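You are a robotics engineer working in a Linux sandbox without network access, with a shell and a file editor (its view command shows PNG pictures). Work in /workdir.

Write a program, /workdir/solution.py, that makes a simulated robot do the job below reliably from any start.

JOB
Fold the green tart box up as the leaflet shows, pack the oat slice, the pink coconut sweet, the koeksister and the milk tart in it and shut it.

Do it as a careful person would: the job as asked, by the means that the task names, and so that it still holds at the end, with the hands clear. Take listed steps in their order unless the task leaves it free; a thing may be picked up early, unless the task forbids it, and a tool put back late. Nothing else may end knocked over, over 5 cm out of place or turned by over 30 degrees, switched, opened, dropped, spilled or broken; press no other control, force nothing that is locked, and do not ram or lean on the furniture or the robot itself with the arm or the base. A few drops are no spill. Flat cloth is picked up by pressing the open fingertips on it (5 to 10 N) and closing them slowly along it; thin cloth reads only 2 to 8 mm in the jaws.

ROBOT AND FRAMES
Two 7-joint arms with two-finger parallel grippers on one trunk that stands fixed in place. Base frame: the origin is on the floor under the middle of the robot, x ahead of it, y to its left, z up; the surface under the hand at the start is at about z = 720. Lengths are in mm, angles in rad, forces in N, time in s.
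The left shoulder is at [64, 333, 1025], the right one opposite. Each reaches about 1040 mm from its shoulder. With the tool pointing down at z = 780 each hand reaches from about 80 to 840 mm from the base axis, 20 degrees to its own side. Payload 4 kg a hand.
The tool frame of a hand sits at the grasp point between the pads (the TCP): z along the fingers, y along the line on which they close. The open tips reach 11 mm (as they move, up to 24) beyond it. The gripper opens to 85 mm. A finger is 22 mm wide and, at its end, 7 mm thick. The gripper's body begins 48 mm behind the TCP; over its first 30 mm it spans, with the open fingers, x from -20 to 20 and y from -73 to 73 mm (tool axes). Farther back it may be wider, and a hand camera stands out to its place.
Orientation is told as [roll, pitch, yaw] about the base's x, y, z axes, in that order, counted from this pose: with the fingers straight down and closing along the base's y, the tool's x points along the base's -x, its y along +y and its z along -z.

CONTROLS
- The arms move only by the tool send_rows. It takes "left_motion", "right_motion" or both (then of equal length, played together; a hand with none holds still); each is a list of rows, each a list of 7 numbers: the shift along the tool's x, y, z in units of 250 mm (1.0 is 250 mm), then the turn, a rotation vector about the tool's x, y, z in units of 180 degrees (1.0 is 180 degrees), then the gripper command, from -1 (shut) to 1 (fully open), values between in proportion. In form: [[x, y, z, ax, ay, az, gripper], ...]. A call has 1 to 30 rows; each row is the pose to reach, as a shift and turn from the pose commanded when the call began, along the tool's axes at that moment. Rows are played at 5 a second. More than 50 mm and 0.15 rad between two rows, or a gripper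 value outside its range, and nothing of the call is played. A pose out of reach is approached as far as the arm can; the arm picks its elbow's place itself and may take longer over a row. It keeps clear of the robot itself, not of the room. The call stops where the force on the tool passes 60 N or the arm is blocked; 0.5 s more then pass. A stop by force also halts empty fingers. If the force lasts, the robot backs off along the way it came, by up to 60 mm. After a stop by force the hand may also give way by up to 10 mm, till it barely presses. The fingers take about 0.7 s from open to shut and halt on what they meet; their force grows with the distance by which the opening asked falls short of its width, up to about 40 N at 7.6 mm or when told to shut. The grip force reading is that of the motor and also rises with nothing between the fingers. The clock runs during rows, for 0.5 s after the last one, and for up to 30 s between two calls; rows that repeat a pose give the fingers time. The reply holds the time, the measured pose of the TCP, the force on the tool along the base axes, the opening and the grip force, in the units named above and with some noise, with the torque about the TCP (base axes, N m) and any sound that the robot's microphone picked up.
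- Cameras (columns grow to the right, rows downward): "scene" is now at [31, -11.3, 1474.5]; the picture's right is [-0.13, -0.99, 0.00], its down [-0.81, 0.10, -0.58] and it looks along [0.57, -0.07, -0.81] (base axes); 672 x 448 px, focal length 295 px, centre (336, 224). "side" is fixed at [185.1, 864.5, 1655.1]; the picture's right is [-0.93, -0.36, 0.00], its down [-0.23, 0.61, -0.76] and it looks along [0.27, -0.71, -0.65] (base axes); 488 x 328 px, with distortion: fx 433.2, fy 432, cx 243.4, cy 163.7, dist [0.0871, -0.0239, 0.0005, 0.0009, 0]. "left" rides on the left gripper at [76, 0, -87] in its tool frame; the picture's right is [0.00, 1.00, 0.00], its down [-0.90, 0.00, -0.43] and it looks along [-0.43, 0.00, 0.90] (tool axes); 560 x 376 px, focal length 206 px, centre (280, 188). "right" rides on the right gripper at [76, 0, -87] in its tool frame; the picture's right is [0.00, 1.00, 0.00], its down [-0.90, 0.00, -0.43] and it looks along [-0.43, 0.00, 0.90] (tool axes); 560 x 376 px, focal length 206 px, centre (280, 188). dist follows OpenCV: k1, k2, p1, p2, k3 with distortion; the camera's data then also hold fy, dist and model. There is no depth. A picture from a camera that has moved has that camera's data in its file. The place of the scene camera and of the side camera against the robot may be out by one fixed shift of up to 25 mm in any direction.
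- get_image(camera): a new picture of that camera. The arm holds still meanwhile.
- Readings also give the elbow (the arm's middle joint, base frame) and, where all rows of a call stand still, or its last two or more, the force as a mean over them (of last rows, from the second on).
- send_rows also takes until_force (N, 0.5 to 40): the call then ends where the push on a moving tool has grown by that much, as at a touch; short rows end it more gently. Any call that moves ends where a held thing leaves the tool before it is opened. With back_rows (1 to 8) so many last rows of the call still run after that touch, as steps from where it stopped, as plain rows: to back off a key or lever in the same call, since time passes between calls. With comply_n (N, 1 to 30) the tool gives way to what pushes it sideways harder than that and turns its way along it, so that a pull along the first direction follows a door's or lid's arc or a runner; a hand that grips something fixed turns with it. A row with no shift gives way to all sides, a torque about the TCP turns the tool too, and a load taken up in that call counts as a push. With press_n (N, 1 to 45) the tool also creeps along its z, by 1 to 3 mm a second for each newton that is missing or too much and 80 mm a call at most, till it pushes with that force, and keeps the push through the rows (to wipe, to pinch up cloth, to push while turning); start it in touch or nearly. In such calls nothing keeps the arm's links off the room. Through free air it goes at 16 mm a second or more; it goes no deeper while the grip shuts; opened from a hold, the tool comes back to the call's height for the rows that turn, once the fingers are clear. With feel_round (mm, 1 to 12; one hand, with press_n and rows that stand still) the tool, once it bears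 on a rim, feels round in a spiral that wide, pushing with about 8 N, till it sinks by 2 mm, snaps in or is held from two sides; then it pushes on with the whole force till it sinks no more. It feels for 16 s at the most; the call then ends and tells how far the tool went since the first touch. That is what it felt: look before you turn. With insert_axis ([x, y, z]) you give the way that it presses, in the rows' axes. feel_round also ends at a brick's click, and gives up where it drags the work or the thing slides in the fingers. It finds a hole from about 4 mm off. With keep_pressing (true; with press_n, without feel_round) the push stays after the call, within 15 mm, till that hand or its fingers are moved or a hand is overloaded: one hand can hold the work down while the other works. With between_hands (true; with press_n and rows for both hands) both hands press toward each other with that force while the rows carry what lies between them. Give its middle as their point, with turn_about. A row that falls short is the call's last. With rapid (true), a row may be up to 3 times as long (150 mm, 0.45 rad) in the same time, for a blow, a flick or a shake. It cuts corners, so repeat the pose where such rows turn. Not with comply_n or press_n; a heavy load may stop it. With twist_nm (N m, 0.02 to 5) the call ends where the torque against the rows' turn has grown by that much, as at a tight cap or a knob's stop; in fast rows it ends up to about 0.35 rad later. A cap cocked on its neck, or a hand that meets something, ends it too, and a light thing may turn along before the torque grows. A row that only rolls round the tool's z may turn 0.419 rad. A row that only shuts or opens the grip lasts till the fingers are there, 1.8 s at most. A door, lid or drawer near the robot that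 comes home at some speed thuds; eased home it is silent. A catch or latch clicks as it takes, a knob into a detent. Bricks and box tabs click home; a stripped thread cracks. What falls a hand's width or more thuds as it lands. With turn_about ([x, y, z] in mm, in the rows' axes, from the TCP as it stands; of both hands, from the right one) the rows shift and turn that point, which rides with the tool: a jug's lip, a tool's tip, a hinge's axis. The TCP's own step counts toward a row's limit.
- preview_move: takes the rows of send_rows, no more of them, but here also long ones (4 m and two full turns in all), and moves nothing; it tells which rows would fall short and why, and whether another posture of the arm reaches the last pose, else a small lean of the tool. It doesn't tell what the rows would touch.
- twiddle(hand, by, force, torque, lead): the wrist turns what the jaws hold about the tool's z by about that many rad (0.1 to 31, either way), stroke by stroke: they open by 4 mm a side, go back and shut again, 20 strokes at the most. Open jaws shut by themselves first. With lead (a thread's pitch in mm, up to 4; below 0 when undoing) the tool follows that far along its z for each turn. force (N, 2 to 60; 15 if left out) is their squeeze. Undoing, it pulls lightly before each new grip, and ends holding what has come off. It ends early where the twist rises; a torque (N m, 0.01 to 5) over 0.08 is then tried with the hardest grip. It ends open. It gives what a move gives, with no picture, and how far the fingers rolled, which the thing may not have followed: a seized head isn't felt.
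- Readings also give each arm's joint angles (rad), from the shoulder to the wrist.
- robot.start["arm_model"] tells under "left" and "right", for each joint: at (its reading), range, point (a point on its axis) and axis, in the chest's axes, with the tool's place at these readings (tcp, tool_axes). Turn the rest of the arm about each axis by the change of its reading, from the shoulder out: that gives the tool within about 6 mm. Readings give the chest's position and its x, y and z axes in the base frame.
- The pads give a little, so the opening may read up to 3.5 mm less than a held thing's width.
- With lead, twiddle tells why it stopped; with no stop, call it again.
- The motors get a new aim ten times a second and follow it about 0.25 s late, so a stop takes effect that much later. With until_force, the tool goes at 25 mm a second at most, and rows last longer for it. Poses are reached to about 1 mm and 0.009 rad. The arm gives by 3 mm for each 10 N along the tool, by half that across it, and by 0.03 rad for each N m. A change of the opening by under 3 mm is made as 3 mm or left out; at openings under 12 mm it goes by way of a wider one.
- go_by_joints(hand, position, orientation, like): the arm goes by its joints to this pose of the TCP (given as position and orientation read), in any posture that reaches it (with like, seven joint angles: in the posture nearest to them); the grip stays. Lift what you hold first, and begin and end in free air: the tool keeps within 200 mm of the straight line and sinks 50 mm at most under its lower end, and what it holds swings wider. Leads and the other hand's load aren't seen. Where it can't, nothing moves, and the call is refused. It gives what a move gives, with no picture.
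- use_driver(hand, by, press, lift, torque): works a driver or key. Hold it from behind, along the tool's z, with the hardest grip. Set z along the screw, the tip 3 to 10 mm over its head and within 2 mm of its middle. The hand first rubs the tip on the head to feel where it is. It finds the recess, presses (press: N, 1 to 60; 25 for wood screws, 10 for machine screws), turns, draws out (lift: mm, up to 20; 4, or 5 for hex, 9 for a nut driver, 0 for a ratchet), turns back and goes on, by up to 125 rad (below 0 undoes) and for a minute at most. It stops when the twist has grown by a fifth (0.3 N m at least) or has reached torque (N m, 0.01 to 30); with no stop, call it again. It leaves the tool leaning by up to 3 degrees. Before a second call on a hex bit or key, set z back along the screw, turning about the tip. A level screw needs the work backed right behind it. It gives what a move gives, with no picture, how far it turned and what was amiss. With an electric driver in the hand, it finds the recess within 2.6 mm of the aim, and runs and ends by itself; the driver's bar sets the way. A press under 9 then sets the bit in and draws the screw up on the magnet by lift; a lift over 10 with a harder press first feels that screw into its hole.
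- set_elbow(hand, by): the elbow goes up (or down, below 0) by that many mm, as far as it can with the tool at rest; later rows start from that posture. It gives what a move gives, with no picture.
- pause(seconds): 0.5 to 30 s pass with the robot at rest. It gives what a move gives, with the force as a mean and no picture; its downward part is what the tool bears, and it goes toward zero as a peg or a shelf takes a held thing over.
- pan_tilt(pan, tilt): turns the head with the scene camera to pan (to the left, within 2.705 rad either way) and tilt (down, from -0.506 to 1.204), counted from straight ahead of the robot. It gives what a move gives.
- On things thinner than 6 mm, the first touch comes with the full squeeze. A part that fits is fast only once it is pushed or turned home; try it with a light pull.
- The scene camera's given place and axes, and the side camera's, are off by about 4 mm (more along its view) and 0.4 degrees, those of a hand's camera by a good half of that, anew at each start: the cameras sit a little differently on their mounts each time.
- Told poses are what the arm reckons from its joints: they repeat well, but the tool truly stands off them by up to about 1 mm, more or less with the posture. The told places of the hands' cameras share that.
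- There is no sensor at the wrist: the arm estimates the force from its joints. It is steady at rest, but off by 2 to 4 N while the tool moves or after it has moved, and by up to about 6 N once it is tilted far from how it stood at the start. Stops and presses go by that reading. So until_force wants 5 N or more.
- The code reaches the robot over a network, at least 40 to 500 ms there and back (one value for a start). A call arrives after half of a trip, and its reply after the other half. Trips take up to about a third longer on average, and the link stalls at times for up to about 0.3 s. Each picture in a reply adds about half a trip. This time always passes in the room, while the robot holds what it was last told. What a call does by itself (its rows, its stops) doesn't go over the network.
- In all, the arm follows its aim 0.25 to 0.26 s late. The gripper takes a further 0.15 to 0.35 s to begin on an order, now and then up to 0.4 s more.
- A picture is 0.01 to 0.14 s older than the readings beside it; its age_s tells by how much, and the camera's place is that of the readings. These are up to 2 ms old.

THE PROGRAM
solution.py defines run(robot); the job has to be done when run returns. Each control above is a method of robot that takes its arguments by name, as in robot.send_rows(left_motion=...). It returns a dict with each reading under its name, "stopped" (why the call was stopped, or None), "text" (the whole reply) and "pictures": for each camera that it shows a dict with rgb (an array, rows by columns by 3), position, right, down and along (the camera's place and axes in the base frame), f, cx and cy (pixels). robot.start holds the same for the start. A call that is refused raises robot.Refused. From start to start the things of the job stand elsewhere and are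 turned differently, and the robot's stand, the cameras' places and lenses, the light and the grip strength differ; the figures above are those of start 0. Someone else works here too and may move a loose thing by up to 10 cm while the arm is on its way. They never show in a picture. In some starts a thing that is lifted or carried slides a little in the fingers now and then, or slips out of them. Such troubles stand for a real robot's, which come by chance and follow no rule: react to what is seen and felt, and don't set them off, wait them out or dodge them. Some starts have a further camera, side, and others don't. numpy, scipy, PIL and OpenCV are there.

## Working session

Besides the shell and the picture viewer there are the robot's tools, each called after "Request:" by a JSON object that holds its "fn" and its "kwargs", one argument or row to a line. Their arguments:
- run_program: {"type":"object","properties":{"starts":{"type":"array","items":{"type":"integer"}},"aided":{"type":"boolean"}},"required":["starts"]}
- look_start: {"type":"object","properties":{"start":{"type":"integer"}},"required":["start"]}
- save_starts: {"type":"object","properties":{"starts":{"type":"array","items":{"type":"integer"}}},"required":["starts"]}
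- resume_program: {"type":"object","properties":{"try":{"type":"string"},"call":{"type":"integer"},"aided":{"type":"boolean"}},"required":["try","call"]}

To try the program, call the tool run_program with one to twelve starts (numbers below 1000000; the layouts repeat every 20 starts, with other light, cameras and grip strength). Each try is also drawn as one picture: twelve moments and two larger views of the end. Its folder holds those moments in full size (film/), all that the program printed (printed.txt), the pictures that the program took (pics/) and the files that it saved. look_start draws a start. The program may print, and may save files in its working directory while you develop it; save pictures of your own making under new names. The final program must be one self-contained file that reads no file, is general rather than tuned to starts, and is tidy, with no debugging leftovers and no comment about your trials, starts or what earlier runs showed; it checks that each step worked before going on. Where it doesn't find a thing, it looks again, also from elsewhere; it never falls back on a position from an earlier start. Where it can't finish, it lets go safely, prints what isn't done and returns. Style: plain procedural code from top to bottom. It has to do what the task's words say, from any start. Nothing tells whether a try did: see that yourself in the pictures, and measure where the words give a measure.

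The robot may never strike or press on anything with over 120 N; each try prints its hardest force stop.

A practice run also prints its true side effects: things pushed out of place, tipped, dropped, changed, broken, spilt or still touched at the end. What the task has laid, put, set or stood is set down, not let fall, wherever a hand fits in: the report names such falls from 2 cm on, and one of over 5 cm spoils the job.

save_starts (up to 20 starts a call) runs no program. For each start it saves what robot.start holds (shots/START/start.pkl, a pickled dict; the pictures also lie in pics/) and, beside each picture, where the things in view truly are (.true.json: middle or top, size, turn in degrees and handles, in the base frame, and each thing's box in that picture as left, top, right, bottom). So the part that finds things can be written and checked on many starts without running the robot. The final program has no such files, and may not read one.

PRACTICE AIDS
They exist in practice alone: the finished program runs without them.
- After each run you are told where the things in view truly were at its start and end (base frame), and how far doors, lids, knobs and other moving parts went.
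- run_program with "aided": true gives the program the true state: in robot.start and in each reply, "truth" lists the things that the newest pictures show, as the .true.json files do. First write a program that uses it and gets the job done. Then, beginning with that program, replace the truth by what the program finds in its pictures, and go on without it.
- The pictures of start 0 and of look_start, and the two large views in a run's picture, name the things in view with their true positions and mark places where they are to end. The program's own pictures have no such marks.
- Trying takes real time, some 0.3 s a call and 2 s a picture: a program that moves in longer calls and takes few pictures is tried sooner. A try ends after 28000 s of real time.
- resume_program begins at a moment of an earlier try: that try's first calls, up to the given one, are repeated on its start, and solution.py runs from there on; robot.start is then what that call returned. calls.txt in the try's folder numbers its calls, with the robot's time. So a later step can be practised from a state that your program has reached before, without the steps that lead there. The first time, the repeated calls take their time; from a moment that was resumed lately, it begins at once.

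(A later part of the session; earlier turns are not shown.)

```bash
cd /workdir && cat src/vision.py src/sweets.py
```

```text
# ---------------------------------------------------------------- the box and how it is seen

def strip(v0, half0, v1, half1):
    return [(-half0, v0), (half0, v0), (half1, v1), (-half1, v1)]


def blank_panels():
    """For each panel: its parent, a point of its crease, the way it runs from there, and its flat outline."""
    panels = {'floor': (None, (0, 0), V, strip(-96.5, 91.5, 96.5, 91.5)),
              'front': ('floor', (0, -96.5), -V, strip(-96.5, 94, -147.5, 94)),
              'ridge': ('front', (0, -147.5), -V, strip(-147.5, 90.5, -154.5, 90.5)),
              'inner': ('ridge', (0, -154.5), -V, strip(-154.5, 89.5, -203, 86.5)),
              'back': ('floor', (0, 96.5), V, strip(96.5, 92, 148, 92)),
              'lid': ('back', (0, 148), V, strip(148, 87.5, 331, 87.5)),
              'flap': ('lid', (0, 331), V, strip(331, 83, 374, 71))}
    for su, side in SIDES.items():
        panels[side + ' side'] = ('floor', (su * 91.5, 0), su * U,
                                  vec((91.5, -93), (143, -93), (143, 93), (91.5, 93)) * (su, 1))
        panels[side + ' wing'] = ('lid', (su * 87, 0), su * U,
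                                  vec((87, 154.5), (96, 157), (107, 163), (119, 178), (130, 198), (130, 307),
                                      (87, 324)) * (su, 1))
        for sv, end in ENDS.items():
            panels[f'{side} {end} ear'] = (side + ' side', (0, sv * 93), sv * V,
                                           vec((95, 93), (141, 93), (141, 133), (131, 152), (95, 152)) * (su, sv))
    return panels


SIDES = {-1: 'near', 1: 'far'}
ENDS = {-1: 'front', 1: 'back'}
PANELS = blank_panels()


def panel_frames(model):
    """For each panel, the turn and the shift that take its points from the flat blank into the room."""
    frames = {None: (turn(UP, model['yaw']), vec(model['x'], model['y'], model['z'] + 1.5))}
    for name, (parent, crease, way, _) in PANELS.items():
        axes, origin = frames[parent]
        fold, crease = turn(np.cross(way, UP), model[name]), vec(*crease, 0)
        frames[name] = (axes @ fold, origin + axes @ (crease - fold @ crease))
    return frames


def mount_names(camera):
    return [f'{camera} camera {k}' for k in range(6)]


def lens(picture, model):
    """The camera's place and axes, corrected for its mounting error."""
    error = vec(*(model[name] for name in mount_names(picture['camera'])))
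    axes = vec(picture['right'], picture['down'], picture['along'])
    return picture['position'] + error[:3] @ axes, Rotation.from_rotvec(np.radians(error[3:])).as_matrix() @ axes


def project(picture, points, model=box):
    eye, axes = lens(picture, model)
    rays = (points - eye) @ axes.T
    return rays[..., :2] / np.maximum(rays[..., 2:], 1) * picture['f'] + (picture['cx'] - 0.5, picture['cy'] - 0.5)


def sample(image, pixels):
    """The image's values at a grid of pixels; 0 beyond its rim."""
    return cv2.remap(image, np.float32(pixels), None, cv2.INTER_LINEAR)


def prepare(picture, camera):
    """Add maps of how green each pixel is, and of what is card (1), wood (-1) or neither (0)."""
    rgb = cv2.GaussianBlur(np.float32(picture['rgb']), (0, 0), 0.7)
    red, green, blue = cv2.split(rgb)
    hue = (green - red) / (green + red + 20)
    card = (hue > 0.06) & (green > blue)
    wood = (hue < 0.0) & (red - blue > 0.12 * red + 4)
    return dict(picture, camera=camera, tone=np.log(rgb + 12), green=green - red, card=np.float32(card) - wood)


def look(robot, camera):
    return prepare(note(robot.get_image(camera=camera))['pictures'][camera], camera)


def faces(picture, model):
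    """Each panel's face toward the camera, on the flat blank and in the picture, and all of them as a mask."""
    frames, eye = panel_frames(model), lens(picture, model)[0]
    mask = np.zeros(picture['card'].shape, np.uint8)
    found = []
    for name, (*_, outline) in PANELS.items():
        axes, origin = frames[name]
        flat = np.c_[outline, np.full(len(outline), 1.5 * np.sign((eye - origin) @ axes[:, 2]))]
        pixels = project(picture, flat @ axes.T + origin, model)
        cv2.fillPoly(mask, [np.int32(np.clip(pixels, -4000, 4000) * 8)], 1, shift=3)
        found.append((name, flat, pixels))
    return found, mask


def overlap(picture, model):
    """How well the model's shape covers card and spares wood, in pixels."""
    return float(np.sum(picture['card'] * faces(picture, model)[1]))


def edge_marks(picture, model, radius):
    """Points on the model's silhouette, each with its outward normal and the nearest card edge in the picture."""
    found, mask = faces(picture, model)
    frames = panel_frames(model)
    names, points, pixels, normals = [], [], [], []
    for name, flat, corners in found:
        winding = np.sign(cv2.contourArea(np.float32(corners), True))
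        for k in range(len(flat)):
            run = corners[k] - corners[k - 1]
            length = np.linalg.norm(run)
            shares = np.linspace(0, 1, int(min(length, 400) / 4) + 2)[1:-1, None]
            names += [name] * len(shares)
            points.append(flat[k - 1] + shares * (flat[k] - flat[k - 1]))
            pixels.append(project(picture, points[-1] @ frames[name][0].T + frames[name][1], model))
            normals.append(np.tile(winding * vec(run[1], -run[0]) / max(length, 1e-6), (len(shares), 1)))
    points, pixels, normals = np.vstack(points), np.vstack(pixels), np.vstack(normals)
    offsets = np.arange(-radius - 2.5, radius + 2.6, 0.5)
    lines = pixels[:, None] + offsets[:, None] * normals[:, None]
    green, card = sample(picture['green'], lines), sample(picture['card'], lines)
    drop = (green[:, 3:-7] - green[:, 7:-3]) * (card[:, :-10] > 0.5) * (card[:, 10:] < -0.5)
    weights = np.maximum(drop - 0.7 * drop.max(1, keepdims=True), 0)
    weights *= np.abs(offsets[5:-5] - offsets[5:-5][drop.argmax(1), None]) <= 1.5
    outer = sample(1 - mask, (pixels + 2.5 * normals)[:, None])[:, 0] > 0
    keep = outer & (drop.max(1) > 4)
    offset = weights[keep] @ offsets[5:-5] / weights[keep].sum(1)
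    return np.array(names)[keep], points[keep], normals[keep], pixels[keep] + offset[:, None] * normals[keep]


def fit(pictures, spreads, radii=(10, 4, 2.5)):
    """Adjust the named values of the box to the card's edges; gives the number of edge points that agree."""
    names = list(spreads)
    spread, before = vec(*spreads.values()), vec(*(box[name] for name in names))

    def misses(values):
        model = box.copy()
        model.update(zip(names, values))
        frames = panel_frames(model)
        parts = []
        for picture, (panels, points, normals, edges) in zip(pictures, marks):
            placed = np.empty_like(points)
            for name in set(panels):
                placed[panels == name] = points[panels == name] @ frames[name][0].T + frames[name][1]
            parts.append(np.sum((project(picture, placed, model) - edges) * normals, 1))
        return np.r_[radius / 3 * np.arctan(np.concatenate(parts) / (radius / 3)), (values - before) / spread]

    for radius in radii:
        marks = [edge_marks(picture, box, radius) for picture in pictures]
        result = least_squares(misses, vec(*(box[name] for name in names)), x_scale=spread, max_nfev=12)
        box.update(zip(names, result.x))
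    return int(np.sum(np.abs(result.fun[:-len(names)]) < 0.7))


def plan_grid(x0, x1, y0, y1, z, pitch):
    """Points of a level plane: x runs down the rows, y along the columns."""
    x, y = np.meshgrid(np.arange(x0, x1, pitch), np.arange(y0, y1, pitch), indexing='ij')
    return np.dstack([x, y, np.full(x.shape, float(z))])


def match_blank(picture):
    """The place and turn at which the flat blank best fits the picture, and the share of it that is seen there."""
    pitch, half = 4, 100
    grid = plan_grid(350 - pitch * half, 850 + pitch * half, -450 - pitch * half, 450 + pitch * half, box['z'], pitch)
    card = sample(picture['card'], project(picture, grid))
    best = (0.0, 0.0, 0.0, 0.0)
    for yaw in range(-180, 180, 4):
        shape = np.zeros((2 * half + 1,) * 2, np.float32)
        for *_, outline in PANELS.values():
            cv2.fillPoly(shape, [np.int32((outline @ turn(UP, yaw)[:2, :2].T / pitch + half)[:, ::-1] * 8)], 1, shift=3)
        scores = cv2.matchTemplate(card, shape, cv2.TM_CCORR) / shape.sum()
        row, column = np.unravel_index(scores.argmax(), scores.shape)
        best = max(best, (scores.max(), *grid[row + half, column + half, :2], yaw))
    return best


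# ---------------------------------------------------------------- the sweets and how they are seen

# size; squareness of the outline; heights at which the outline shows, toward the eye and away from it;
# jaw opening that just holds it; its place in the box and the turn of the hand there
Sweet = namedtuple('Sweet', 'name length width squareness heights grip spot yaw')
SWEETS = (Sweet('oat slice', 60.5, 42, 12, (3, 17), 40.5, (28, -39), 90),
          Sweet('pink coconut sweet', 51, 35, 12, (1, 19), 32.5, (-33, 51), 90),
          Sweet('koeksister', 92, 27, 3, (13, 13), 26.3, (-34, -24), 90),
          Sweet('milk tart', 58, 58, 2, (20, 20), 53.6, (21, 37), 180))
BOARD, FLOOR = 10, 3        # thickness of the cake board and of the card

Sighting = namedtuple('Sighting', 'score place yaw pitch')      # the place is the underside's middle, in the box frame


def lie(yaw, pitch):
    """A sweet's axes: along it, across it and up from its underside."""
    return turn(UP, yaw) @ turn(V, pitch)


def sweet_scores(picture, sweet, places, axes, margin):
    """For each place: the share of the sweet's outline that shows as an edge with the right colour inside."""
    def tones(points):
        return sample(picture['tone'], project(picture, in_room(points)))

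    angles = np.radians(np.arange(5, 360, 10))
    unit = np.c_[np.cos(angles), np.sin(angles), 0 * angles]
    unit /= np.linalg.norm(unit, sweet.squareness, 1, True)
    half = vec(sweet.length, sweet.width, 1) / 2
    normals = np.sign(unit) * np.abs(unit) ** (sweet.squareness - 1) / half @ axes.T
    normals /= np.linalg.norm(normals, 2, 1, True)
    rim = places[:, None] + unit * half @ axes.T
    facing = np.sum((in_box(picture['position']) - rim) * normals, 2, keepdims=True) > 0
    rim += np.where(facing, *sweet.heights) * axes[:, 2]
    inner, outer = tones(rim - margin * normals), tones(rim + margin * normals)
    contrast = np.tanh(np.linalg.norm(inner - outer, 2, 2) / 0.6) * (inner[..., 0] > 0) * (outer[..., 0] > 0)
    red, green, blue = cv2.split(tones(places[:, None] + (0.6 * unit[::3] * half + sweet.heights[1] * UP) @ axes.T))
    tinted = blue > green - 0.02 if 'pink' in sweet.name else (blue < green - 0.05) | (green > np.log(255))
    return np.mean(contrast, 1) * np.mean(tinted & (red > green - 0.03), 1)


def match_sweet(pictures, sweet, centre, radius, pitch=0):
    """The best fit of the sweet within the radius of a point and at its height, found from coarse to fine."""
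    best, yaws = Sighting(0.0, centre, 90.0, pitch), range(0, 180, 12)
    for spacing, margin, spin in ((4, 4, 6), (1.5, 2.5, 2), (0.5, 1.5, 0)):
        steps = np.arange(-radius, radius + 0.1, spacing)
        places = best.place + vec(*((u, v, 0) for u in steps for v in steps))
        best = best._replace(score=0.0)
        for yaw in yaws if sweet.length > sweet.width or pitch else [90]:
            scores = np.mean([sweet_scores(picture, sweet, places, lie(yaw, pitch), margin) for picture in pictures], 0)
            if scores.max() > best.score:
                best = Sighting(scores.max(), places[scores.argmax()], yaw, pitch)
        radius, yaws = 1.5 * spacing, best.yaw + spin * np.linspace(-1.5, 1.5, 7)
    return best


def sight(pictures, sweet, centre, radius, stances, least=0.7):
    """The sweet near a point, in one of these stances (height, pitch); None unless it fits well, and best of all four."""
    best = max((match_sweet(pictures, sweet, vec(*centre[:2], height), radius, pitch) for height, pitch in stances),
               key=lambda sighting: sighting.score)
    rivals = [match_sweet(pictures, other, best.place, 12).score for other in SWEETS if other != sweet]
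    seen('  fit', sweet, best, max(rivals))
    return best if best.score > max(least, *rivals) else None
```

```bash
cd /workdir && sed -n '/== s7/,$p' runs/063_start2/log.txt | cut -c1-190
```

```text
== s7 #266 t721
#271   fit oat  0.95/0.50 [ -29.8 -328.8   10. ] y83 p0 true [ -29.8 -327.6   10. ] t0
#271   fit pink 0.99/0.18 [ -96. -326.   10.] y94 p0 true [ -94.8 -324.8   10. ] t0
#271   fit koek 0.90/0.54 [  34.5 -332.    10. ] y91 p0 true [  34.3 -330.5   10. ] t0
#271   fit milk 0.50/0.95 [ -35.5 -329.5   10. ] y90 p0 true [ 104.3 -333.3   10. ] t0
#275   fit oat  0.89/0.58 [ -28.5 -328.5   10. ] y82 p0 true [ -29.8 -327.6   10. ] t0
#277 down [0. 0. 0.] 0.0 | r -29,-328,11 F-2,1,-1 w59.1 
#278 grip | r -29,-329,12 F-1,0,-1 w42.0 
#281   fit oat  0.91/0.62 [ 27.8 -40.2  67. ] y90 p0 true [ 27.1 -38.6  66. ] t0
#283 set 0.0 | r 28,-38,5 F-1,2,1 w42.0 
#286   fit oat  0.95/0.43 [ 28.2 -38.8   3. ] y90 p0 true [ 28.1 -37.6   3. ] t0
== s8 #286 t760
#291   fit pink 0.99/0.17 [ -95.8 -326.2   10. ] y95 p0 true [ -94.8 -324.8   10. ] t0
#291   fit oat  0.44/0.42 [ -88.5 -281.    10. ] y178 p0 true [ 28.1 -37.6   3. ] t0
#291   fit koek 0.42/0.44 [ -75.5 -271.5   10. ] y-3 p0 true [  34.3 -330.5   10. ] t0
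#291   fit milk 0.33/0.39 [ -54.5 -291.5   10. ] y90 p0 true [ 104.3 -333.3   10. ] t0
#295   fit pink 0.11/0.53 [-103.  -316.5   10. ] y160 p0 true [ -17.2 -302.4   10. ] t0
#299   fit pink 0.99/0.28 [ -17.8 -303.2   10. ] y91 p0 true [ -17.2 -302.4   10. ] t0
#299   fit oat  0.60/0.59 [  25. -294.   10.] y89 p0 true [ 28.1 -37.6   3. ] t0
#299   fit koek 0.89/0.54 [  34.5 -332.    10. ] y91 p0 true [  34.3 -330.5   10. ] t0
#299   fit milk 0.50/0.89 [  48. -337.   10.] y90 p0 true [ 104.3 -333.3   10. ] t0
#303   fit pink 1.00/0.25 [ -17. -302.   10.] y91 p0 true [ -17.2 -302.4   10. ] t0
#305 down [0. 2. 0.] 0.0 | r -20,-303,11 F-0,-0,-0 w51.4 
#306 grip | r -17,-303,11 F-1,1,1 w33.9 
#309   fit pink 0.92/0.08 [-33.3  50.8  67. ] y87 p0 true [-33.5  51.4  66. ] t0
#311 set 0.0 | r -33,51,4 F-1,1,2 w33.9 
#314   fit pink 0.97/0.07 [-32.8  50.8   3. ] y90 p0 true [-33.5  51.4   3. ] t0
== s9 #314 t813
#319   fit koek 0.89/0.53 [  35.2 -332.2   10. ] y91 p0 true [  35.3 -330.5   10. ] t0
#319   fit oat  0.55/0.92 [ 108.5 -332.5   10. ] y99 p0 true [ 28.1 -37.6   3. ] t0
#319   fit pink 0.08/0.53 [  57.5 -328.    10. ] y10 p0 true [-33.5  51.4   3. ] t0
#319   fit milk 0.92/0.50 [ 104.5 -335.5   10. ] y90 p0 true [ 104.3 -333.3   10. ] t0
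#323   fit koek 0.91/0.53 [  35.5 -330.    10. ] y90 p0 true [  35.3 -330.5   10. ] t0
#325 down [0. 0. 0.] 0.0 | r 35,-330,11 F0,2,1 w45.1 
#326 grip | r 35,-330,11 F-0,2,0 w26.9 
#329   fit koek 0.89/0.53 [-33.8 -26.8  67. ] y89 p0 true [-35.1 -24.7  66. ] t0
#331 set 0.0 | r -34,-22,4 F1,1,2 w26.9 
#334   fit koek 0.93/0.37 [-33.8 -23.2   3. ] y90 p0 true [-34.1 -22.7   3. ] t0
== s10 #334 t853
#339   fit milk 0.92/0.53 [ 104.8 -335.2   10. ] y90 p0 true [ 104.3 -333.3   10. ] t0
#339   fit oat  0.53/0.92 [ 106.5 -331.5   10. ] y106 p0 true [ 28.1 -37.6   3. ] t0
#339   fit pink 0.03/0.37 [  57. -323.   10.] y162 p0 true [-33.5  51.4   3. ] t0
#339   fit koek 0.38/0.46 [  93. -279.   10.] y-1 p0 true [-34.1 -22.7   3. ] t0
#343   fit milk 0.99/0.69 [ 105. -335.   10.] y90 p0 true [ 104.3 -333.3   10. ] t0
#345 down [0. 0. 0.] 0.0 | r 105,-335,11 F-1,1,1 w71.8 
#346 grip | r 105,-336,12 F0,1,-0 w53.9 
#349   fit milk 0.83/0.69 [28.2 45.3 67. ] y66 p-20 true [18.8 38.3 53. ] t4
  ! #351 stopped in row 18 (right hand): the held thing left the tool
#352   fit milk 0.85/0.81 [16.4 29.7  8.2] y90 p0 true [11.9 29.2  3. ] t0
#354   fit milk 0.85/0.83 [15.7 29.5  8.4] y90 p0 true [11.9 29.2  3. ] t1
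#356   fit milk 0.83/0.78 [19.1 23.6 14.4] y90 p20 true [11.9 29.2  3. ] t0
#358   fit milk 0.87/0.81 [13.5 24.8  8.4] y72 p20 true [11.9 30.2  3. ] t0
#360   fit milk 0.87/0.80 [13.5 24.6  8.4] y72 p20 true [11.9 30.2  3. ] t0
#362   fit milk 0.85/0.82 [16.8 31.5  8.6] y90 p0 true [11.9 30.2  3. ] t0
Setback: the milk tart does not go down into the box.
#364 at trouble | r 20,37,4 F-1,0,1 w54.2 
#377   fit milk 0.32/0.50 [ -99.2 -284.2    0. ] y90 p0 true [18.8 37.3  3. ] t0
#381   fit milk 0.94/0.55 [19.2 36.2  3. ] y90 p0 true [18.8 37.3  3. ] t0
#381   fit oat  0.96/0.48 [ 29. -42.   3.] y91 p0 true [ 28.2 -40.6   3. ] t0
#381   fit pink 0.94/0.23 [-33.   50.5   3. ] y92 p0 true [-33.5  51.4   3. ] t0
#381   fit koek 0.89/0.34 [-34. -24.   3.] y90 p0 true [-34.1 -22.7   3. ] t0
#385   fit milk 0.98/0.59 [19.5 36.5  3. ] y90 p0 true [18.8 37.3  3. ] t0
#387 down [ 0. -6.  0.] 17.8 | r 27,36,22 F-1,1,1 w72.8 
#391   fit milk 0.31/0.45 [ 115.8 -293.8    0. ] y90 p0 true [18.8 37.3  3. ] t0
#395   fit milk 0.94/0.53 [19.2 35.8  3. ] y90 p0 true [18.8 37.3  3. ] t0
#395   fit oat  0.96/0.49 [ 29.  -42.5   3. ] y91 p0 true [ 28.2 -40.6   3. ] t0
#395   fit pink 0.93/0.23 [-33.  50.   3.] y90 p0 true [-33.5  51.4   3. ] t0
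#395   fit koek 0.88/0.34 [-34. -24.   3.] y90 p0 true [-34.1 -22.7   3. ] t0
#399   fit milk 0.98/0.66 [19.5 36.5  3. ] y90 p0 true [18.8 37.3  3. ] t0
#401 down [ 0. -6.  0.] 18.8 | r 25,37,23 F1,-0,2 w73.1 
#405   fit milk 0.31/0.47 [ 116.8 -293.8    0. ] y90 p0 true [18.8 37.3  3. ] t0
#409   fit milk 0.94/0.54 [19.2 35.8  3. ] y90 p0 true [18.8 37.3  3. ] t0
#409   fit oat  0.96/0.48 [ 29.  -42.5   3. ] y92 p0 true [ 28.2 -40.6   3. ] t0
#409   fit pink 0.93/0.23 [-33.  50.   3.] y90 p0 true [-33.5  51.4   3. ] t0
#409   fit koek 0.88/0.34 [-34. -24.   3.] y90 p0 true [-34.1 -22.7   3. ] t0
#413   fit milk 0.98/0.65 [19.5 36.5  3. ] y90 p0 true [18.8 37.3  3. ] t0
#415 down [ 0. -6.  0.] 18.7 | r 25,36,23 F-2,0,2 w72.8 
#419   fit milk 0.30/0.45 [ 116.8 -293.2    0. ] y90 p0 true [18.8 37.3  3. ] t0
#423   fit milk 0.94/0.54 [19.2 36.2  3. ] y90 p0 true [18.8 37.3  3. ] t0
#423   fit oat  0.96/0.48 [ 29. -42.   3.] y91 p0 true [ 28.2 -40.6   3. ] t0
#423   fit pink 0.93/0.23 [-34.   50.5   3. ] y90 p0 true [-33.5  51.4   3. ] t0
#423   fit koek 0.88/0.33 [-34. -24.   3.] y90 p0 true [-34.1 -22.7   3. ] t0
#427   fit milk 0.98/0.65 [19.5 36.5  3. ] y90 p0 true [18.8 37.3  3. ] t0
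#429 down [ 0. -6.  0.] 18.4 | r 26,37,22 F0,-2,1 w72.8 
Setback: the milk tart is not in its place.
#429 at trouble | r 26,37,22 F0,-2,1 w72.8 
#442   fit milk 0.32/0.51 [ -99.2 -284.2    0. ] y90 p0 true [18.8 37.3  3. ] t0
#446   fit milk 0.95/0.56 [19.2 35.8  3. ] y90 p0 true [18.8 37.3  3. ] t0
#446   fit oat  0.96/0.48 [ 29. -42.   3.] y91 p0 true [ 28.2 -40.6   3. ] t0
#446   fit pink 0.95/0.23 [-35.  51.   3.] y90 p0 true [-34.5  51.3   3. ] t0
#446   fit koek 0.90/0.34 [-34. -24.   3.] y90 p0 true [-34.1 -22.7   3. ] t0
#450   fit milk 0.98/0.65 [19.5 36.5  3. ] y90 p0 true [18.8 37.3  3. ] t0
#452 down [ 0. -6.  0.] 12.9 | r 26,37,17 F0,1,1 w72.8 
#456   fit milk 0.32/0.51 [-100.2 -283.8    0. ] y90 p0 true [18.8 37.3  3. ] t0
#460   fit milk 0.94/0.52 [19.2 36.2  3. ] y90 p0 true [18.8 37.3  3. ] t0
#460   fit oat  0.96/0.47 [ 29. -42.   3.] y92 p0 true [ 28.2 -40.6   3. ] t0
#460   fit pink 0.95/0.22 [-36.5  51.    3. ] y88 p0 true [-36.5  51.3   3. ] t0
#460   fit koek 0.89/0.34 [-34. -24.   3.] y90 p0 true [-34.1 -22.7   3. ] t0
#464   fit milk 0.98/0.63 [19.5 36.5  3. ] y90 p0 true [18.8 37.3  3. ] t0
#466 down [ 0. -6.  0.] 12.9 | r 25,36,17 F1,-0,3 w72.8 
#470   fit milk 0.32/0.50 [-100.2 -283.8    0. ] y90 p0 true [18.8 37.3  3. ] t0
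#474   fit milk 0.95/0.54 [19.2 35.8  3. ] y90 p0 true [18.8 37.3  3. ] t0
#474   fit oat  0.96/0.48 [ 29.  -42.5   3. ] y92 p0 true [ 28.2 -40.6   3. ] t0
#474   fit pink 0.95/0.22 [-36.5  50.5   3. ] y88 p0 true [-36.5  51.3   3. ] t0
#474   fit koek 0.89/0.34 [-34. -24.   3.] y90 p0 true [-34.1 -22.7   3. ] t0
#478   fit milk 0.98/0.63 [19.5 36.5  3. ] y90 p0 true [18.8 37.3  3. ] t0
#480 down [ 0. -6.  0.] 13.2 | r 26,36,17 F0,0,1 w72.8 
#484   fit milk 0.32/0.51 [ -99.8 -283.8    0. ] y90 p0 true [18.8 37.3  3. ] t0
#488   fit milk 0.94/0.54 [19.2 35.8  3. ] y90 p0 true [18.8 37.3  3. ] t0
#488   fit oat  0.96/0.48 [ 29.  -42.5   3. ] y92 p0 true [ 28.2 -40.6   3. ] t0
#488   fit pink 0.95/0.22 [-36.5  50.5   3. ] y88 p0 true [-36.5  51.3   3. ] t0
#488   fit koek 0.89/0.34 [-34. -24.   3.] y90 p0 true [-34.1 -22.7   3. ] t0
#492   fit milk 0.98/0.63 [19.5 36.5  3. ] y90 p0 true [18.8 37.3  3. ] t0
#494 down [ 0. -6.  0.] 13.1 | r 25,37,17 F2,0,2 w72.8 
Setback: the milk tart is not in its place.
#494 at trouble | r 25,37,17 F2,0,2 w72.8 
== s11 #502 t1237
Not done: pack the milk tart; shut the lid.
```

```bash
cd /workdir && sed -n '/== s3/,/== s5/p' runs/063_start5/log.txt | cut -c1-190 | head -60; echo ------; sed -n '/== s3/,/== s5/p' runs/063_start8/log.txt | cut -c1-190 | head -50
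```

```text
== s3 #71 t180
#77 seen n263 599.4,-28.8,-0.5 (599,-30,-1)
#94 seen n279 599.7,-28.7,-0.5 (599,-29,-1) lbe 45(85) rbe 85(86)
#105 seen n288 597.4,-27.2,0.5 (597,-28,0) lbe 46(86) rbe 85(86)
#116 seen n290 596.2,-26.4,1.3 (595,-27,1) lbe 46(86) rbe 86(86)
Setback: the back ears are not folded in.
#116 at trouble | r -1,-55,6 F-2,2,29 
  ! #127 stopped in row 8 (right hand): the force on the tool passed its limit at 63 N (the readings are from after the stop)
Setback: stopped in row 8 (right hand): the force on the tool passed its limit at 63 N (the readings are from after the stop); the commanded pose is now the measured one.
#127 at trouble | r -4,-61,6 F-1,-1,3 
#141 seen n265 592.0,-34.2,0.7 (592,-35,1)
#152 seen n281 590.6,-32.1,0.7 (591,-32,1) lbe 45(85) rbe 85(86)
#163 seen n268 589.6,-30.9,1.3 (590,-32,1) lbe 47(85) rbe 85(86)
#174 seen n276 589.6,-31.0,1.3 (589,-31,1) lbe 45(85) rbe 85(86)
Setback: the back ears are not folded in.
#174 at trouble | r 6,-46,6 F-2,2,30 
== s4 #182 t422
Not done: fold in the back ears; fold in the front ears; roll and lock the front wall; fold the back wall, the wings and the flap; pack the oat slice; pack the pink coconut sweet; pack the k
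------
== s3 #71 t187
#77 seen n255 600.3,-30.6,-0.5 (600,-30,-1)
#94 seen n258 600.5,-30.6,-0.5 (600,-30,-1) lbe 47(85) rbe 84(85)
#105 seen n283 599.4,-29.6,-0.0 (599,-30,0) lbe 46(86) rbe 85(85)
#116 seen n255 598.6,-28.6,0.5 (598,-28,0) lbe 46(86) rbe 84(85)
Setback: the back ears are not folded in.
#116 at trouble | r -0,-55,7 F-2,0,32 
  ! #127 stopped in row 8 (right hand): the force on the tool passed its limit at 64 N (the readings are from after the stop)
Setback: stopped in row 8 (right hand): the force on the tool passed its limit at 64 N (the readings are from after the stop); the commanded pose is now the measured one.
#127 at trouble | r -4,-61,7 F-2,-1,6 
#141 seen n259 594.4,-37.0,-0.2 (595,-37,0)
#152 seen n268 595.3,-35.8,-0.2 (595,-36,0) lbe 85(85) rbe 84(85)
== s4 #155 t378
#161 seen n206 593.9,-35.1,-0.9 (595,-36,0)
#178 seen n201 594.2,-35.0,-1.4 (595,-36,-1) lfe 87(86) rfe 89(86)
== s5 #181 t444
```

```bash
cd /workdir && for s in 8 9 10; do echo "--- $s"; sed -n '/== s7/,/== s11/p' runs/063_start$s/log.txt | grep -E "grip|set |  6[0-9]\. \]|!|Setback|ELBOW" | cut -c1-150; done; echo; echo 062 s3; grep -n "" runs/062_start3/log.txt | tail -45 | cut -c1-170
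```

```text
--- 8
#332 grip | r -34,-330,10 F0,-1,3 w42.0 
#335   fit oat  0.93/0.62 [ 28.2 -39.8  67. ] y90 p0 true [ 27.6 -39.9  66. ] t0
#337 set 0.0 | r 28,-37,4 F-0,-0,4 w42.0 
#352 grip | r -99,-327,11 F1,1,4 w34.0 
#355   fit pink 0.92/0.09 [-33.8  50.2  67. ] y87 p0 true [-33.9  49.4  66. ] t0
#357 set 0.0 | r -32,53,4 F-1,-2,4 w34.0 
#372 grip | r 32,-329,11 F1,-0,7 w26.0 
#375   fit koek 0.88/0.54 [-33.7 -27.8  67. ] y89 p0 true [-34.4 -28.6  65. ] t0
#377 set 0.0 | r -34,-20,4 F0,0,4 w26.0 
#392 grip | r 103,-333,9 F-1,0,2 w63.3 
  ! #393 stopped in row 1 (right hand): the held thing left the tool
  ! #394 stopped in row 2 (right hand): the held thing left the tool
#399 set 0.0 | r 21,40,4 F-2,-0,3 w56.8 
--- 9
#274 grip | r -40,-331,11 F0,-1,-1 w42.1 
#277   fit oat  0.92/0.62 [ 27.2 -38.7  67. ] y90 p0 true [ 27.7 -39.8  67. ] t0
#279 set 0.0 | r 30,-40,4 F1,-0,1 w42.1 
#294 grip | r -107,-335,11 F2,-1,-1 w33.9 
#297   fit pink 0.90/0.09 [-33.8  55.8  61. ] y90 p-20 true [-33.   50.4  66. ] t0
#299 set 0.0 | r -32,46,4 F1,0,1 w33.9 
#314 grip | r 23,-325,12 F0,0,0 w26.5 
#317   fit koek 0.87/0.51 [-34.7 -26.3  67. ] y90 p0 true [-34.2 -26.6  66. ] t0
#319 set 0.0 | r -32,-22,5 F0,-2,2 w26.5 
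#334 grip | r 93,-323,11 F1,-2,-0 w53.4 
#339 set 0.0 | r 21,38,4 F0,-2,1 w53.0 
--- 10
#275 grip | r -40,-306,11 F-1,-1,-3 w42.2 
#278   fit oat  0.92/0.60 [ 26.7 -38.8  67. ] y90 p0 true [ 27.4 -40.4  67. ] t0
#280 set 0.0 | r 29,-39,4 F-1,-1,-2 w42.2 
#295 grip | r -107,-299,11 F-1,0,-2 w33.8 
#298   fit pink 0.89/0.11 [-34.2  51.2  67. ] y90 p0 true [-34.1  48.9  67. ] t0
#300 set 0.0 | r -33,51,4 F-0,-0,-0 w33.8 
#315 grip | r 23,-313,11 F-1,-2,-0 w26.2 
#318   fit koek 0.88/0.50 [-35.8 -25.7  67. ] y89 p0 true [-35.5 -26.1  66. ] t0
#320 set 0.0 | r -33,-23,4 F-1,0,0 w26.2 
#335 grip | r 92,-321,12 F-1,-1,-1 w54.0 
#340 set 0.0 | r 21,38,4 F-1,-1,0 w54.0 

062 s3
37:#230 stood | l 0,53,121 F0,1,-1 | r 3,-96,20 F0,-1,2 w9.6 bw=90 l=33 lf=66 llw=91 rlw=91
38:#240 seen 604.3,-34.6,-0.1 (603,-34,0) bw 37(nan) l 20(13) lf 62(66) llw 89(91) rlw 90(91)
39:== lid #240 t653
40:#242 far oat  1.00 [ 564.2 -355.2  730. ] 82 [565.0, -355.0, 739.0]
41:#245 near oat  0.95 [ 565. -355.  730.] 83 [565.0, -355.0, 739.0]
42:#247 near oat  0.95 [ 564.2 -355.2  730. ] 81 [565.0, -355.0, 739.0]
43:#249 grip | r -40,-321,14 F0,1,1 w42.0 l=13 lf=66 llw=91 rlw=91
44:#252 held oat  0.72 [630.5 -78.4 782. ] 93 [632.0, -73.0, 785.0]
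45:#256 placed oat  0.95 [634.5 -68.9 723. ] 90 [635.0, -68.0, 732.0]
46:#258 far pink 1.00 [ 498.8 -351.2  730. ] 93 [499.0, -352.0, 740.0]
47:#261 near pink 1.00 [ 499. -351.  730.] 94 [499.0, -352.0, 740.0]
48:#263 near pink 1.00 [ 498.2 -350.8  730. ] 94 [499.0, -352.0, 740.0]
49:#265 grip | r -105,-317,14 F1,1,1 w34.0 l=13 lf=66 llw=91 rlw=91
50:#268 held pink 0.75 [572.2  13.2 782. ] 88 [571.0, 16.0, 787.0]
51:#272 placed pink 0.96 [571.2  20.2 723. ] 90 [571.0, 20.0, 733.0]
52:#274 far koek 0.92 [ 628.8 -358.8  730. ] 91 [629.0, -359.0, 740.0]
53:#277 near koek 0.91 [ 628.5 -358.5  730. ] 91 [629.0, -359.0, 740.0]
54:#279 near koek 0.88 [ 628.2 -357.2  730. ] 91 [629.0, -359.0, 740.0]
55:#281 grip | r 25,-323,14 F1,1,2 w26.8 l=13 lf=66 llw=91 rlw=91
56:  ! #283 stopped in row 18 (right hand): the held thing left the tool
57:#285 held koek None [579.0, -103.0, 761.0]
58:#286 placed koek None [579.0, -103.0, 761.0]
59:#288 far koek None [579.0, -103.0, 761.0]
60:#290 far koek None [579.0, -103.0, 761.0]
61:#292 far koek None [579.0, -103.0, 761.0]
62:#294 far koek 0.56 [564.2 -81.2 730. ] 170 [579.0, -103.0, 761.0]
63:#297 near koek 0.62 [ 562.5 -107.5  723. ] 54 [579.0, -103.0, 761.0]
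64:#299 near koek None [558.0, -125.0, 761.0]
65:#301 far koek None [558.0, -125.0, 761.0]
66:#303 far koek 0.54 [ 546.1 -137.3  730. ] 56 [558.0, -125.0, 761.0]
67:#306 near koek None [558.0, -125.0, 761.0]
68:#308 far koek None [558.0, -125.0, 761.0]
69:#310 far koek 0.55 [ 546.1 -137.8  730. ] 56 [558.0, -125.0, 761.0]
70:#313 near koek None [558.0, -125.0, 761.0]
71:#315 far koek 0.52 [ 703.2 -334.8  730. ] 51 [558.0, -125.0, 761.0]
72:#318 near koek 0.56 [ 725.5 -337.   720. ] 82 [558.0, -125.0, 761.0]
73:#320 near koek 0.51 [ 728.2 -338.8  720. ] 87 [558.0, -125.0, 761.0]
74:#322 grip | r 126,-303,18 F-3,2,19 w27.6 l=13 lf=66 llw=91 rlw=91 rs=89
75:#325 held koek None [558.0, -125.0, 761.0]
76:#326 placed koek None [558.0, -125.0, 761.0]
77:#328 far koek None [558.0, -125.0, 761.0]
78:#330 far koek 0.54 [ 546.6 -137.3  730. ] 57 [558.0, -125.0, 761.0]
79:#333 near koek None [558.0, -125.0, 761.0]
80:TROUBLE the koeksister could not be put in its place
81:#333 at trouble | r -57,-103,80 F2,0,1 w43.2 lf=66 ls=91 rs=89
```

```bash
cd /workdir && cat runs/063_start5/calls.txt | sed -n '114,130p' | cut -c1-220; sed -n '/== s5/,$p' runs/063_start3/log.txt | cut -c1-170 | head -90
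```

```text
114 285.9 s get_image
115 286.1 s get_image
116 286.3 s get_image
117 288.3 s send_rows
118 291.1 s send_rows
119 292.3 s send_rows
120 293.2 s set_elbow
121 296.2 s send_rows
122 299.0 s send_rows
123 300.6 s send_rows
124 301.5 s set_elbow
125 303.1 s send_rows
126 304.7 s send_rows
127 307.1 s send_rows
128 308.7 s send_rows
129 311.3 s send_rows
130 312.7 s send_rows
== s5 #145 t361
#150 seen n372 603.8,-29.4,0.0 (603,-28,0) fw -4(0) iw 11(-0)
#156 seen n272 604.2,-30.3,-0.3 (603,-28,0)
#177 seen n337 604.4,-29.9,-0.1 (604,-27,0) fw 54(nan) iw 9(6)
#182 tipped | l -2,78,37 F2,0,17 w87.6 | r 0,-86,61 F1,2,4 fw=36 iw=17 ls=92 rs=92 wt=99
#189 rolled | l -2,78,37 F2,-0,16 w87.6 | r -34,-87,21 F1,7,10 w18.4 fw=89 iw=81 ls=92 rs=92 wt=84
#192 over | l 47,-89,69 F1,4,2 | r -33,-93,21 F-0,0,11 w17.6 fw=89 iw=85 ls=91 rs=91 wt=82
== over #192 t474
#193 pressed | l 45,-88,53 F1,3,28 | r -33,-93,21 F-0,1,25 w17.2 fw=89 iw=86 ls=91 rs=91 wt=81
#194 waited | l 45,-88,53 F1,3,28 | r -33,-93,21 F-0,1,25 w17.2 fw=89 iw=86 ls=91 rs=91 wt=81
  ! #196 stopped in row 30 (left hand): the arm was blocked
#196 SUM hard 36 | l 46,-89,54 F-1,2,1 | r -33,-94,21 F-1,-0,5 w17.2 fw=89 iw=87 ls=91 rs=90 wt=80
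#197 pressed | l 46,-89,53 F2,1,28 | r -33,-94,20 F0,0,24 w17.2 fw=89 iw=88 ls=90 rs=90 wt=80
#198 waited | l 46,-89,53 F1,1,28 | r -33,-94,20 F0,0,24 w17.2 fw=89 iw=88 ls=90 rs=90 wt=80
  ! #200 stopped in row 30 (left hand): the arm was blocked
#200 SUM hard 44 | l 46,-89,54 F-3,2,2 | r -32,-94,20 F-1,1,5 w17.2 fw=89 iw=89 ls=90 rs=90 wt=79
#201 pressed | l 46,-90,54 F2,2,29 | r -32,-95,19 F2,1,22 w15.6 fw=89 iw=94 ls=89 rs=89 wt=76
#202 waited | l 46,-90,54 F2,2,29 | r -32,-95,20 F1,0,22 w15.2 fw=89 iw=96 ls=89 rs=89 wt=75
#217 SUM shifted {'yaw': np.float64(-8.080097293108693)} fw=52 iw=58 ls=84 rs=84 wt=54
#217 SUM shifted {'y': np.float64(-45.85401712900213)} fw=52 iw=58 ls=84 rs=84 wt=54
#217 seen n255 604.4,-47.7,-8.2 (602,-46,-9) fw 52(52)
Setback: the front wall does not stay locked.
#217 at trouble fw=52 iw=58 ls=84 rs=84 wt=54
#230 seen n278 602.9,-47.4,-8.5 (602,-46,-9) fw 54(52) iw 54(58)
#240 rolled | l -3,77,38 F1,-1,18 w87.6 | r -35,-91,16 F1,4,2 w11.2 fw=90 iw=108 ls=92 rs=92 wt=70
#243 over | l 45,-88,66 F2,3,-3 | r -34,-95,16 F-1,-2,3 w10.8 fw=90 iw=108 ls=92 rs=92 wt=70
== over #243 t605
#244 pressed | l 45,-88,54 F3,1,26 | r -35,-94,13 F1,-1,12 w10.8 fw=90 iw=108 ls=92 rs=92 wt=70
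#245 waited | l 45,-88,54 F3,1,26 | r -35,-95,13 F1,-0,11 w10.8 fw=90 iw=108 ls=92 rs=91 wt=70
  ! #247 stopped in row 30 (left hand): the arm was blocked
#247 SUM hard 36 | l 45,-89,55 F-1,2,1 | r -34,-95,12 F-0,-0,4 w10.8 fw=90 iw=109 ls=91 rs=91 wt=70
#248 pressed | l 45,-88,54 F1,2,30 | r -39,-96,7 F2,1,1 w13.2 fw=90 iw=108 ls=91 rs=91 wt=70
#249 waited | l 45,-88,54 F1,2,29 | r -38,-96,7 F2,1,2 w13.2 fw=90 iw=108 ls=91 rs=91 wt=70
  ! #251 stopped in row 30 (left hand): the arm was blocked (hand on the other arm)
#251 SUM hard 44 | l 45,-91,55 F1,3,-0 | r -38,-96,6 F0,-1,2 w13.2 fw=90 iw=107 ls=90 rs=90 wt=70
#252 pressed | l 45,-89,54 F2,1,28 | r -36,-96,11 F1,-2,6 w11.2 fw=90 iw=108 ls=90 rs=90 wt=70
#253 waited | l 45,-89,54 F2,1,29 | r -36,-96,11 F1,-2,6 w11.2 fw=90 iw=108 ls=90 rs=90 wt=70
#268 SUM shifted {'y': np.float64(-55.42247157783675)} fw=51 iw=59 ls=82 rs=82 wt=52
#268 seen n262 607.4,-57.8,-7.9 (607,-56,-8) fw 51(51)
Setback: the front wall does not stay locked.
#268 at trouble fw=51 iw=59 ls=82 rs=82 wt=52
#281 seen n276 607.6,-57.6,-7.9 (607,-56,-8) fw 53(51) iw 55(59)
#291 rolled | l -3,77,38 F-0,0,16 w87.6 | r -36,-93,16 F2,3,1 w9.2 fw=90 iw=110 ls=92 rs=92 wt=70
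#294 over | l 46,-89,71 F5,-1,3 | r -38,-94,15 F-3,1,1 w9.2 fw=90 iw=110 ls=92 rs=92 wt=70
== over #294 t736
  ! #295 heard: click, click / stopped in row 10 (right hand): the held thing left the tool
#296 pressed | l 44,-87,52 F-1,4,26 | r -37,-96,9 F1,1,5 w9.6 fw=90 iw=86 ls=91 rs=91 wt=95
#297 waited | l 44,-88,52 F-1,4,26 | r -38,-96,8 F2,1,3 w9.6 fw=90 iw=86 ls=91 rs=91 wt=95
#300 seated | l 44,-88,52 F-1,3,26 | r -38,-96,9 F1,1,1 w24.4 fw=90 iw=85 ls=91 rs=91 wt=95
#311 seen n367 607.2,-61.2,-8.1 (607,-60,-8) fw 88(90)
== s6 #311 t770
#316 seen n370 607.3,-61.2,-8.1 (607,-60,-8) bw 0(nan) l -1(0)
#322 seen n247 605.7,-59.8,-8.6 (607,-61,-8)
#330 pinched | l 0,306,125 F1,-1,-0 w2.8 | r 3,-94,21 F0,0,3 w9.6 l=26 lf=3 rlw=0
#333 up | l 0,50,253 F0,3,-4 w2.8 | r 4,-93,22 F-0,-0,4 w10.4 l=24 lf=-4 rlw=0
#339 seen n257 606.3,-59.2,-8.5 (607,-60,-8) bw 36(nan) l 11(nan)
== back #339 t843
#344 wing | l -53,232,149 F-2,4,-0 w4.0 | r 3,-96,22 F1,-2,4 w9.6 l=13 lf=-35 llw=153
#350 seen n274 606.3,-59.3,-8.5 (607,-61,-8) bw 35(nan) l 11(nan) llw 93(nan)
  ! #351 left hand OOR: row 12 (row 12: joint 4 at its end (1 is at the shoulder); short by 8.0 mm and 0.07 rad)
  ! #352 left hand OOR: row 1 (row 1: joint 4 at its end (1 is at the shoulder); short by 10.0 mm and 0.087 rad)
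  ! #353 left hand OOR: row 1 (row 1: joint 4 at its end (1 is at the shoulder); short by 10.0 mm and 0.087 rad)
  ! #354 left hand OOR: row 1 (row 1: joint 4 at its end (1 is at the shoulder); short by 10.0 mm and 0.087 rad)
  ! #355 left hand OOR: row 1 (row 1: joint 4 at its end (1 is at the shoulder); short by 10.0 mm and 0.07 rad)
  ! #356 left hand OOR: row 1 (row 1: joint 4 at its end (1 is at the shoulder); short by 9.0 mm and 0.07 rad)
  ! #357 left hand OOR: row 1 (row 1: joint 4 at its end (1 is at the shoulder); short by 9.0 mm and 0.07 rad)
  ! #358 left hand OOR: row 1 (row 1: joint 4 at its end (1 is at the shoulder); short by 9.0 mm and 0.07 rad)
  ! #359 left hand OOR: row 1 (row 1: joint 4 at its end (1 is at the shoulder); short by 19.0 mm and 0.14 rad)
Setback: a pose is out of reach.
#359 at trouble | l 110,306,213 F0,0,-2 w69.6 | r 3,-95,21 F0,-0,2 w9.6 lf=-18 rlw=0
  ! #361 left hand OOR: row 2 (row 2: joint 4 at its end (1 is at the shoulder); short by 7.0 mm and 0.0 rad)
  ! #362 left hand OOR: row 1 (row 1: joint 4 at its end (1 is at the shoulder); short by 8.0 mm and 0.0 rad)
  ! #363 left hand OOR: row 1 (row 1: joint 4 at its end (1 is at the shoulder); short by 12.0 mm and 0.017 rad)
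The left hand could not be parked: a pose is out of reach.
  ! #366 the right upper arm leant on something, up to 35 N
  ELBOW 366 [355.1, -466.0, 1292.0]
  ! #367 the right upper arm leant on something, up to 30 N
#372 seen n357 607.4,-61.5,-8.2 (607,-61,-8) bw 34(nan) l 11(12)
#378 seen n216 605.5,-60.7,-8.4 (607,-61,-8)
== back #378 t921
  ! #379 left hand OOR: row 12 (row 12: joint 4 at its end (1 is at the shoulder); short by 8.0 mm and 0.07 rad)
  ! #380 left hand OOR: row 1 (row 1: joint 4 at its end (1 is at the shoulder); short by 10.0 mm and 0.087 rad)
  ! #381 left hand OOR: row 1 (row 1: joint 4 at its end (1 is at the shoulder); short by 9.0 mm and 0.087 rad)
  ! #382 left hand OOR: row 1 (row 1: joint 4 at its end (1 is at the shoulder); short by 9.0 mm and 0.07 rad)
  ! #383 left hand OOR: row 1 (row 1: joint 4 at its end (1 is at the shoulder); short by 9.0 mm and 0.07 rad)
  ! #384 left hand OOR: row 1 (row 1: joint 4 at its end (1 is at the shoulder); short by 9.0 mm and 0.07 rad)
  ! #385 left hand OOR: row 1 (row 1: joint 4 at its end (1 is at the shoulder); short by 9.0 mm and 0.07 rad)
  ! #386 left hand OOR: row 1 (row 1: joint 4 at its end (1 is at the shoulder); short by 9.0 mm and 0.07 rad)
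  ! #387 left hand OOR: row 1 (row 1: joint 4 at its end (1 is at the shoulder); short by 18.0 mm and 0.122 rad)
Setback: a pose is out of reach.
```

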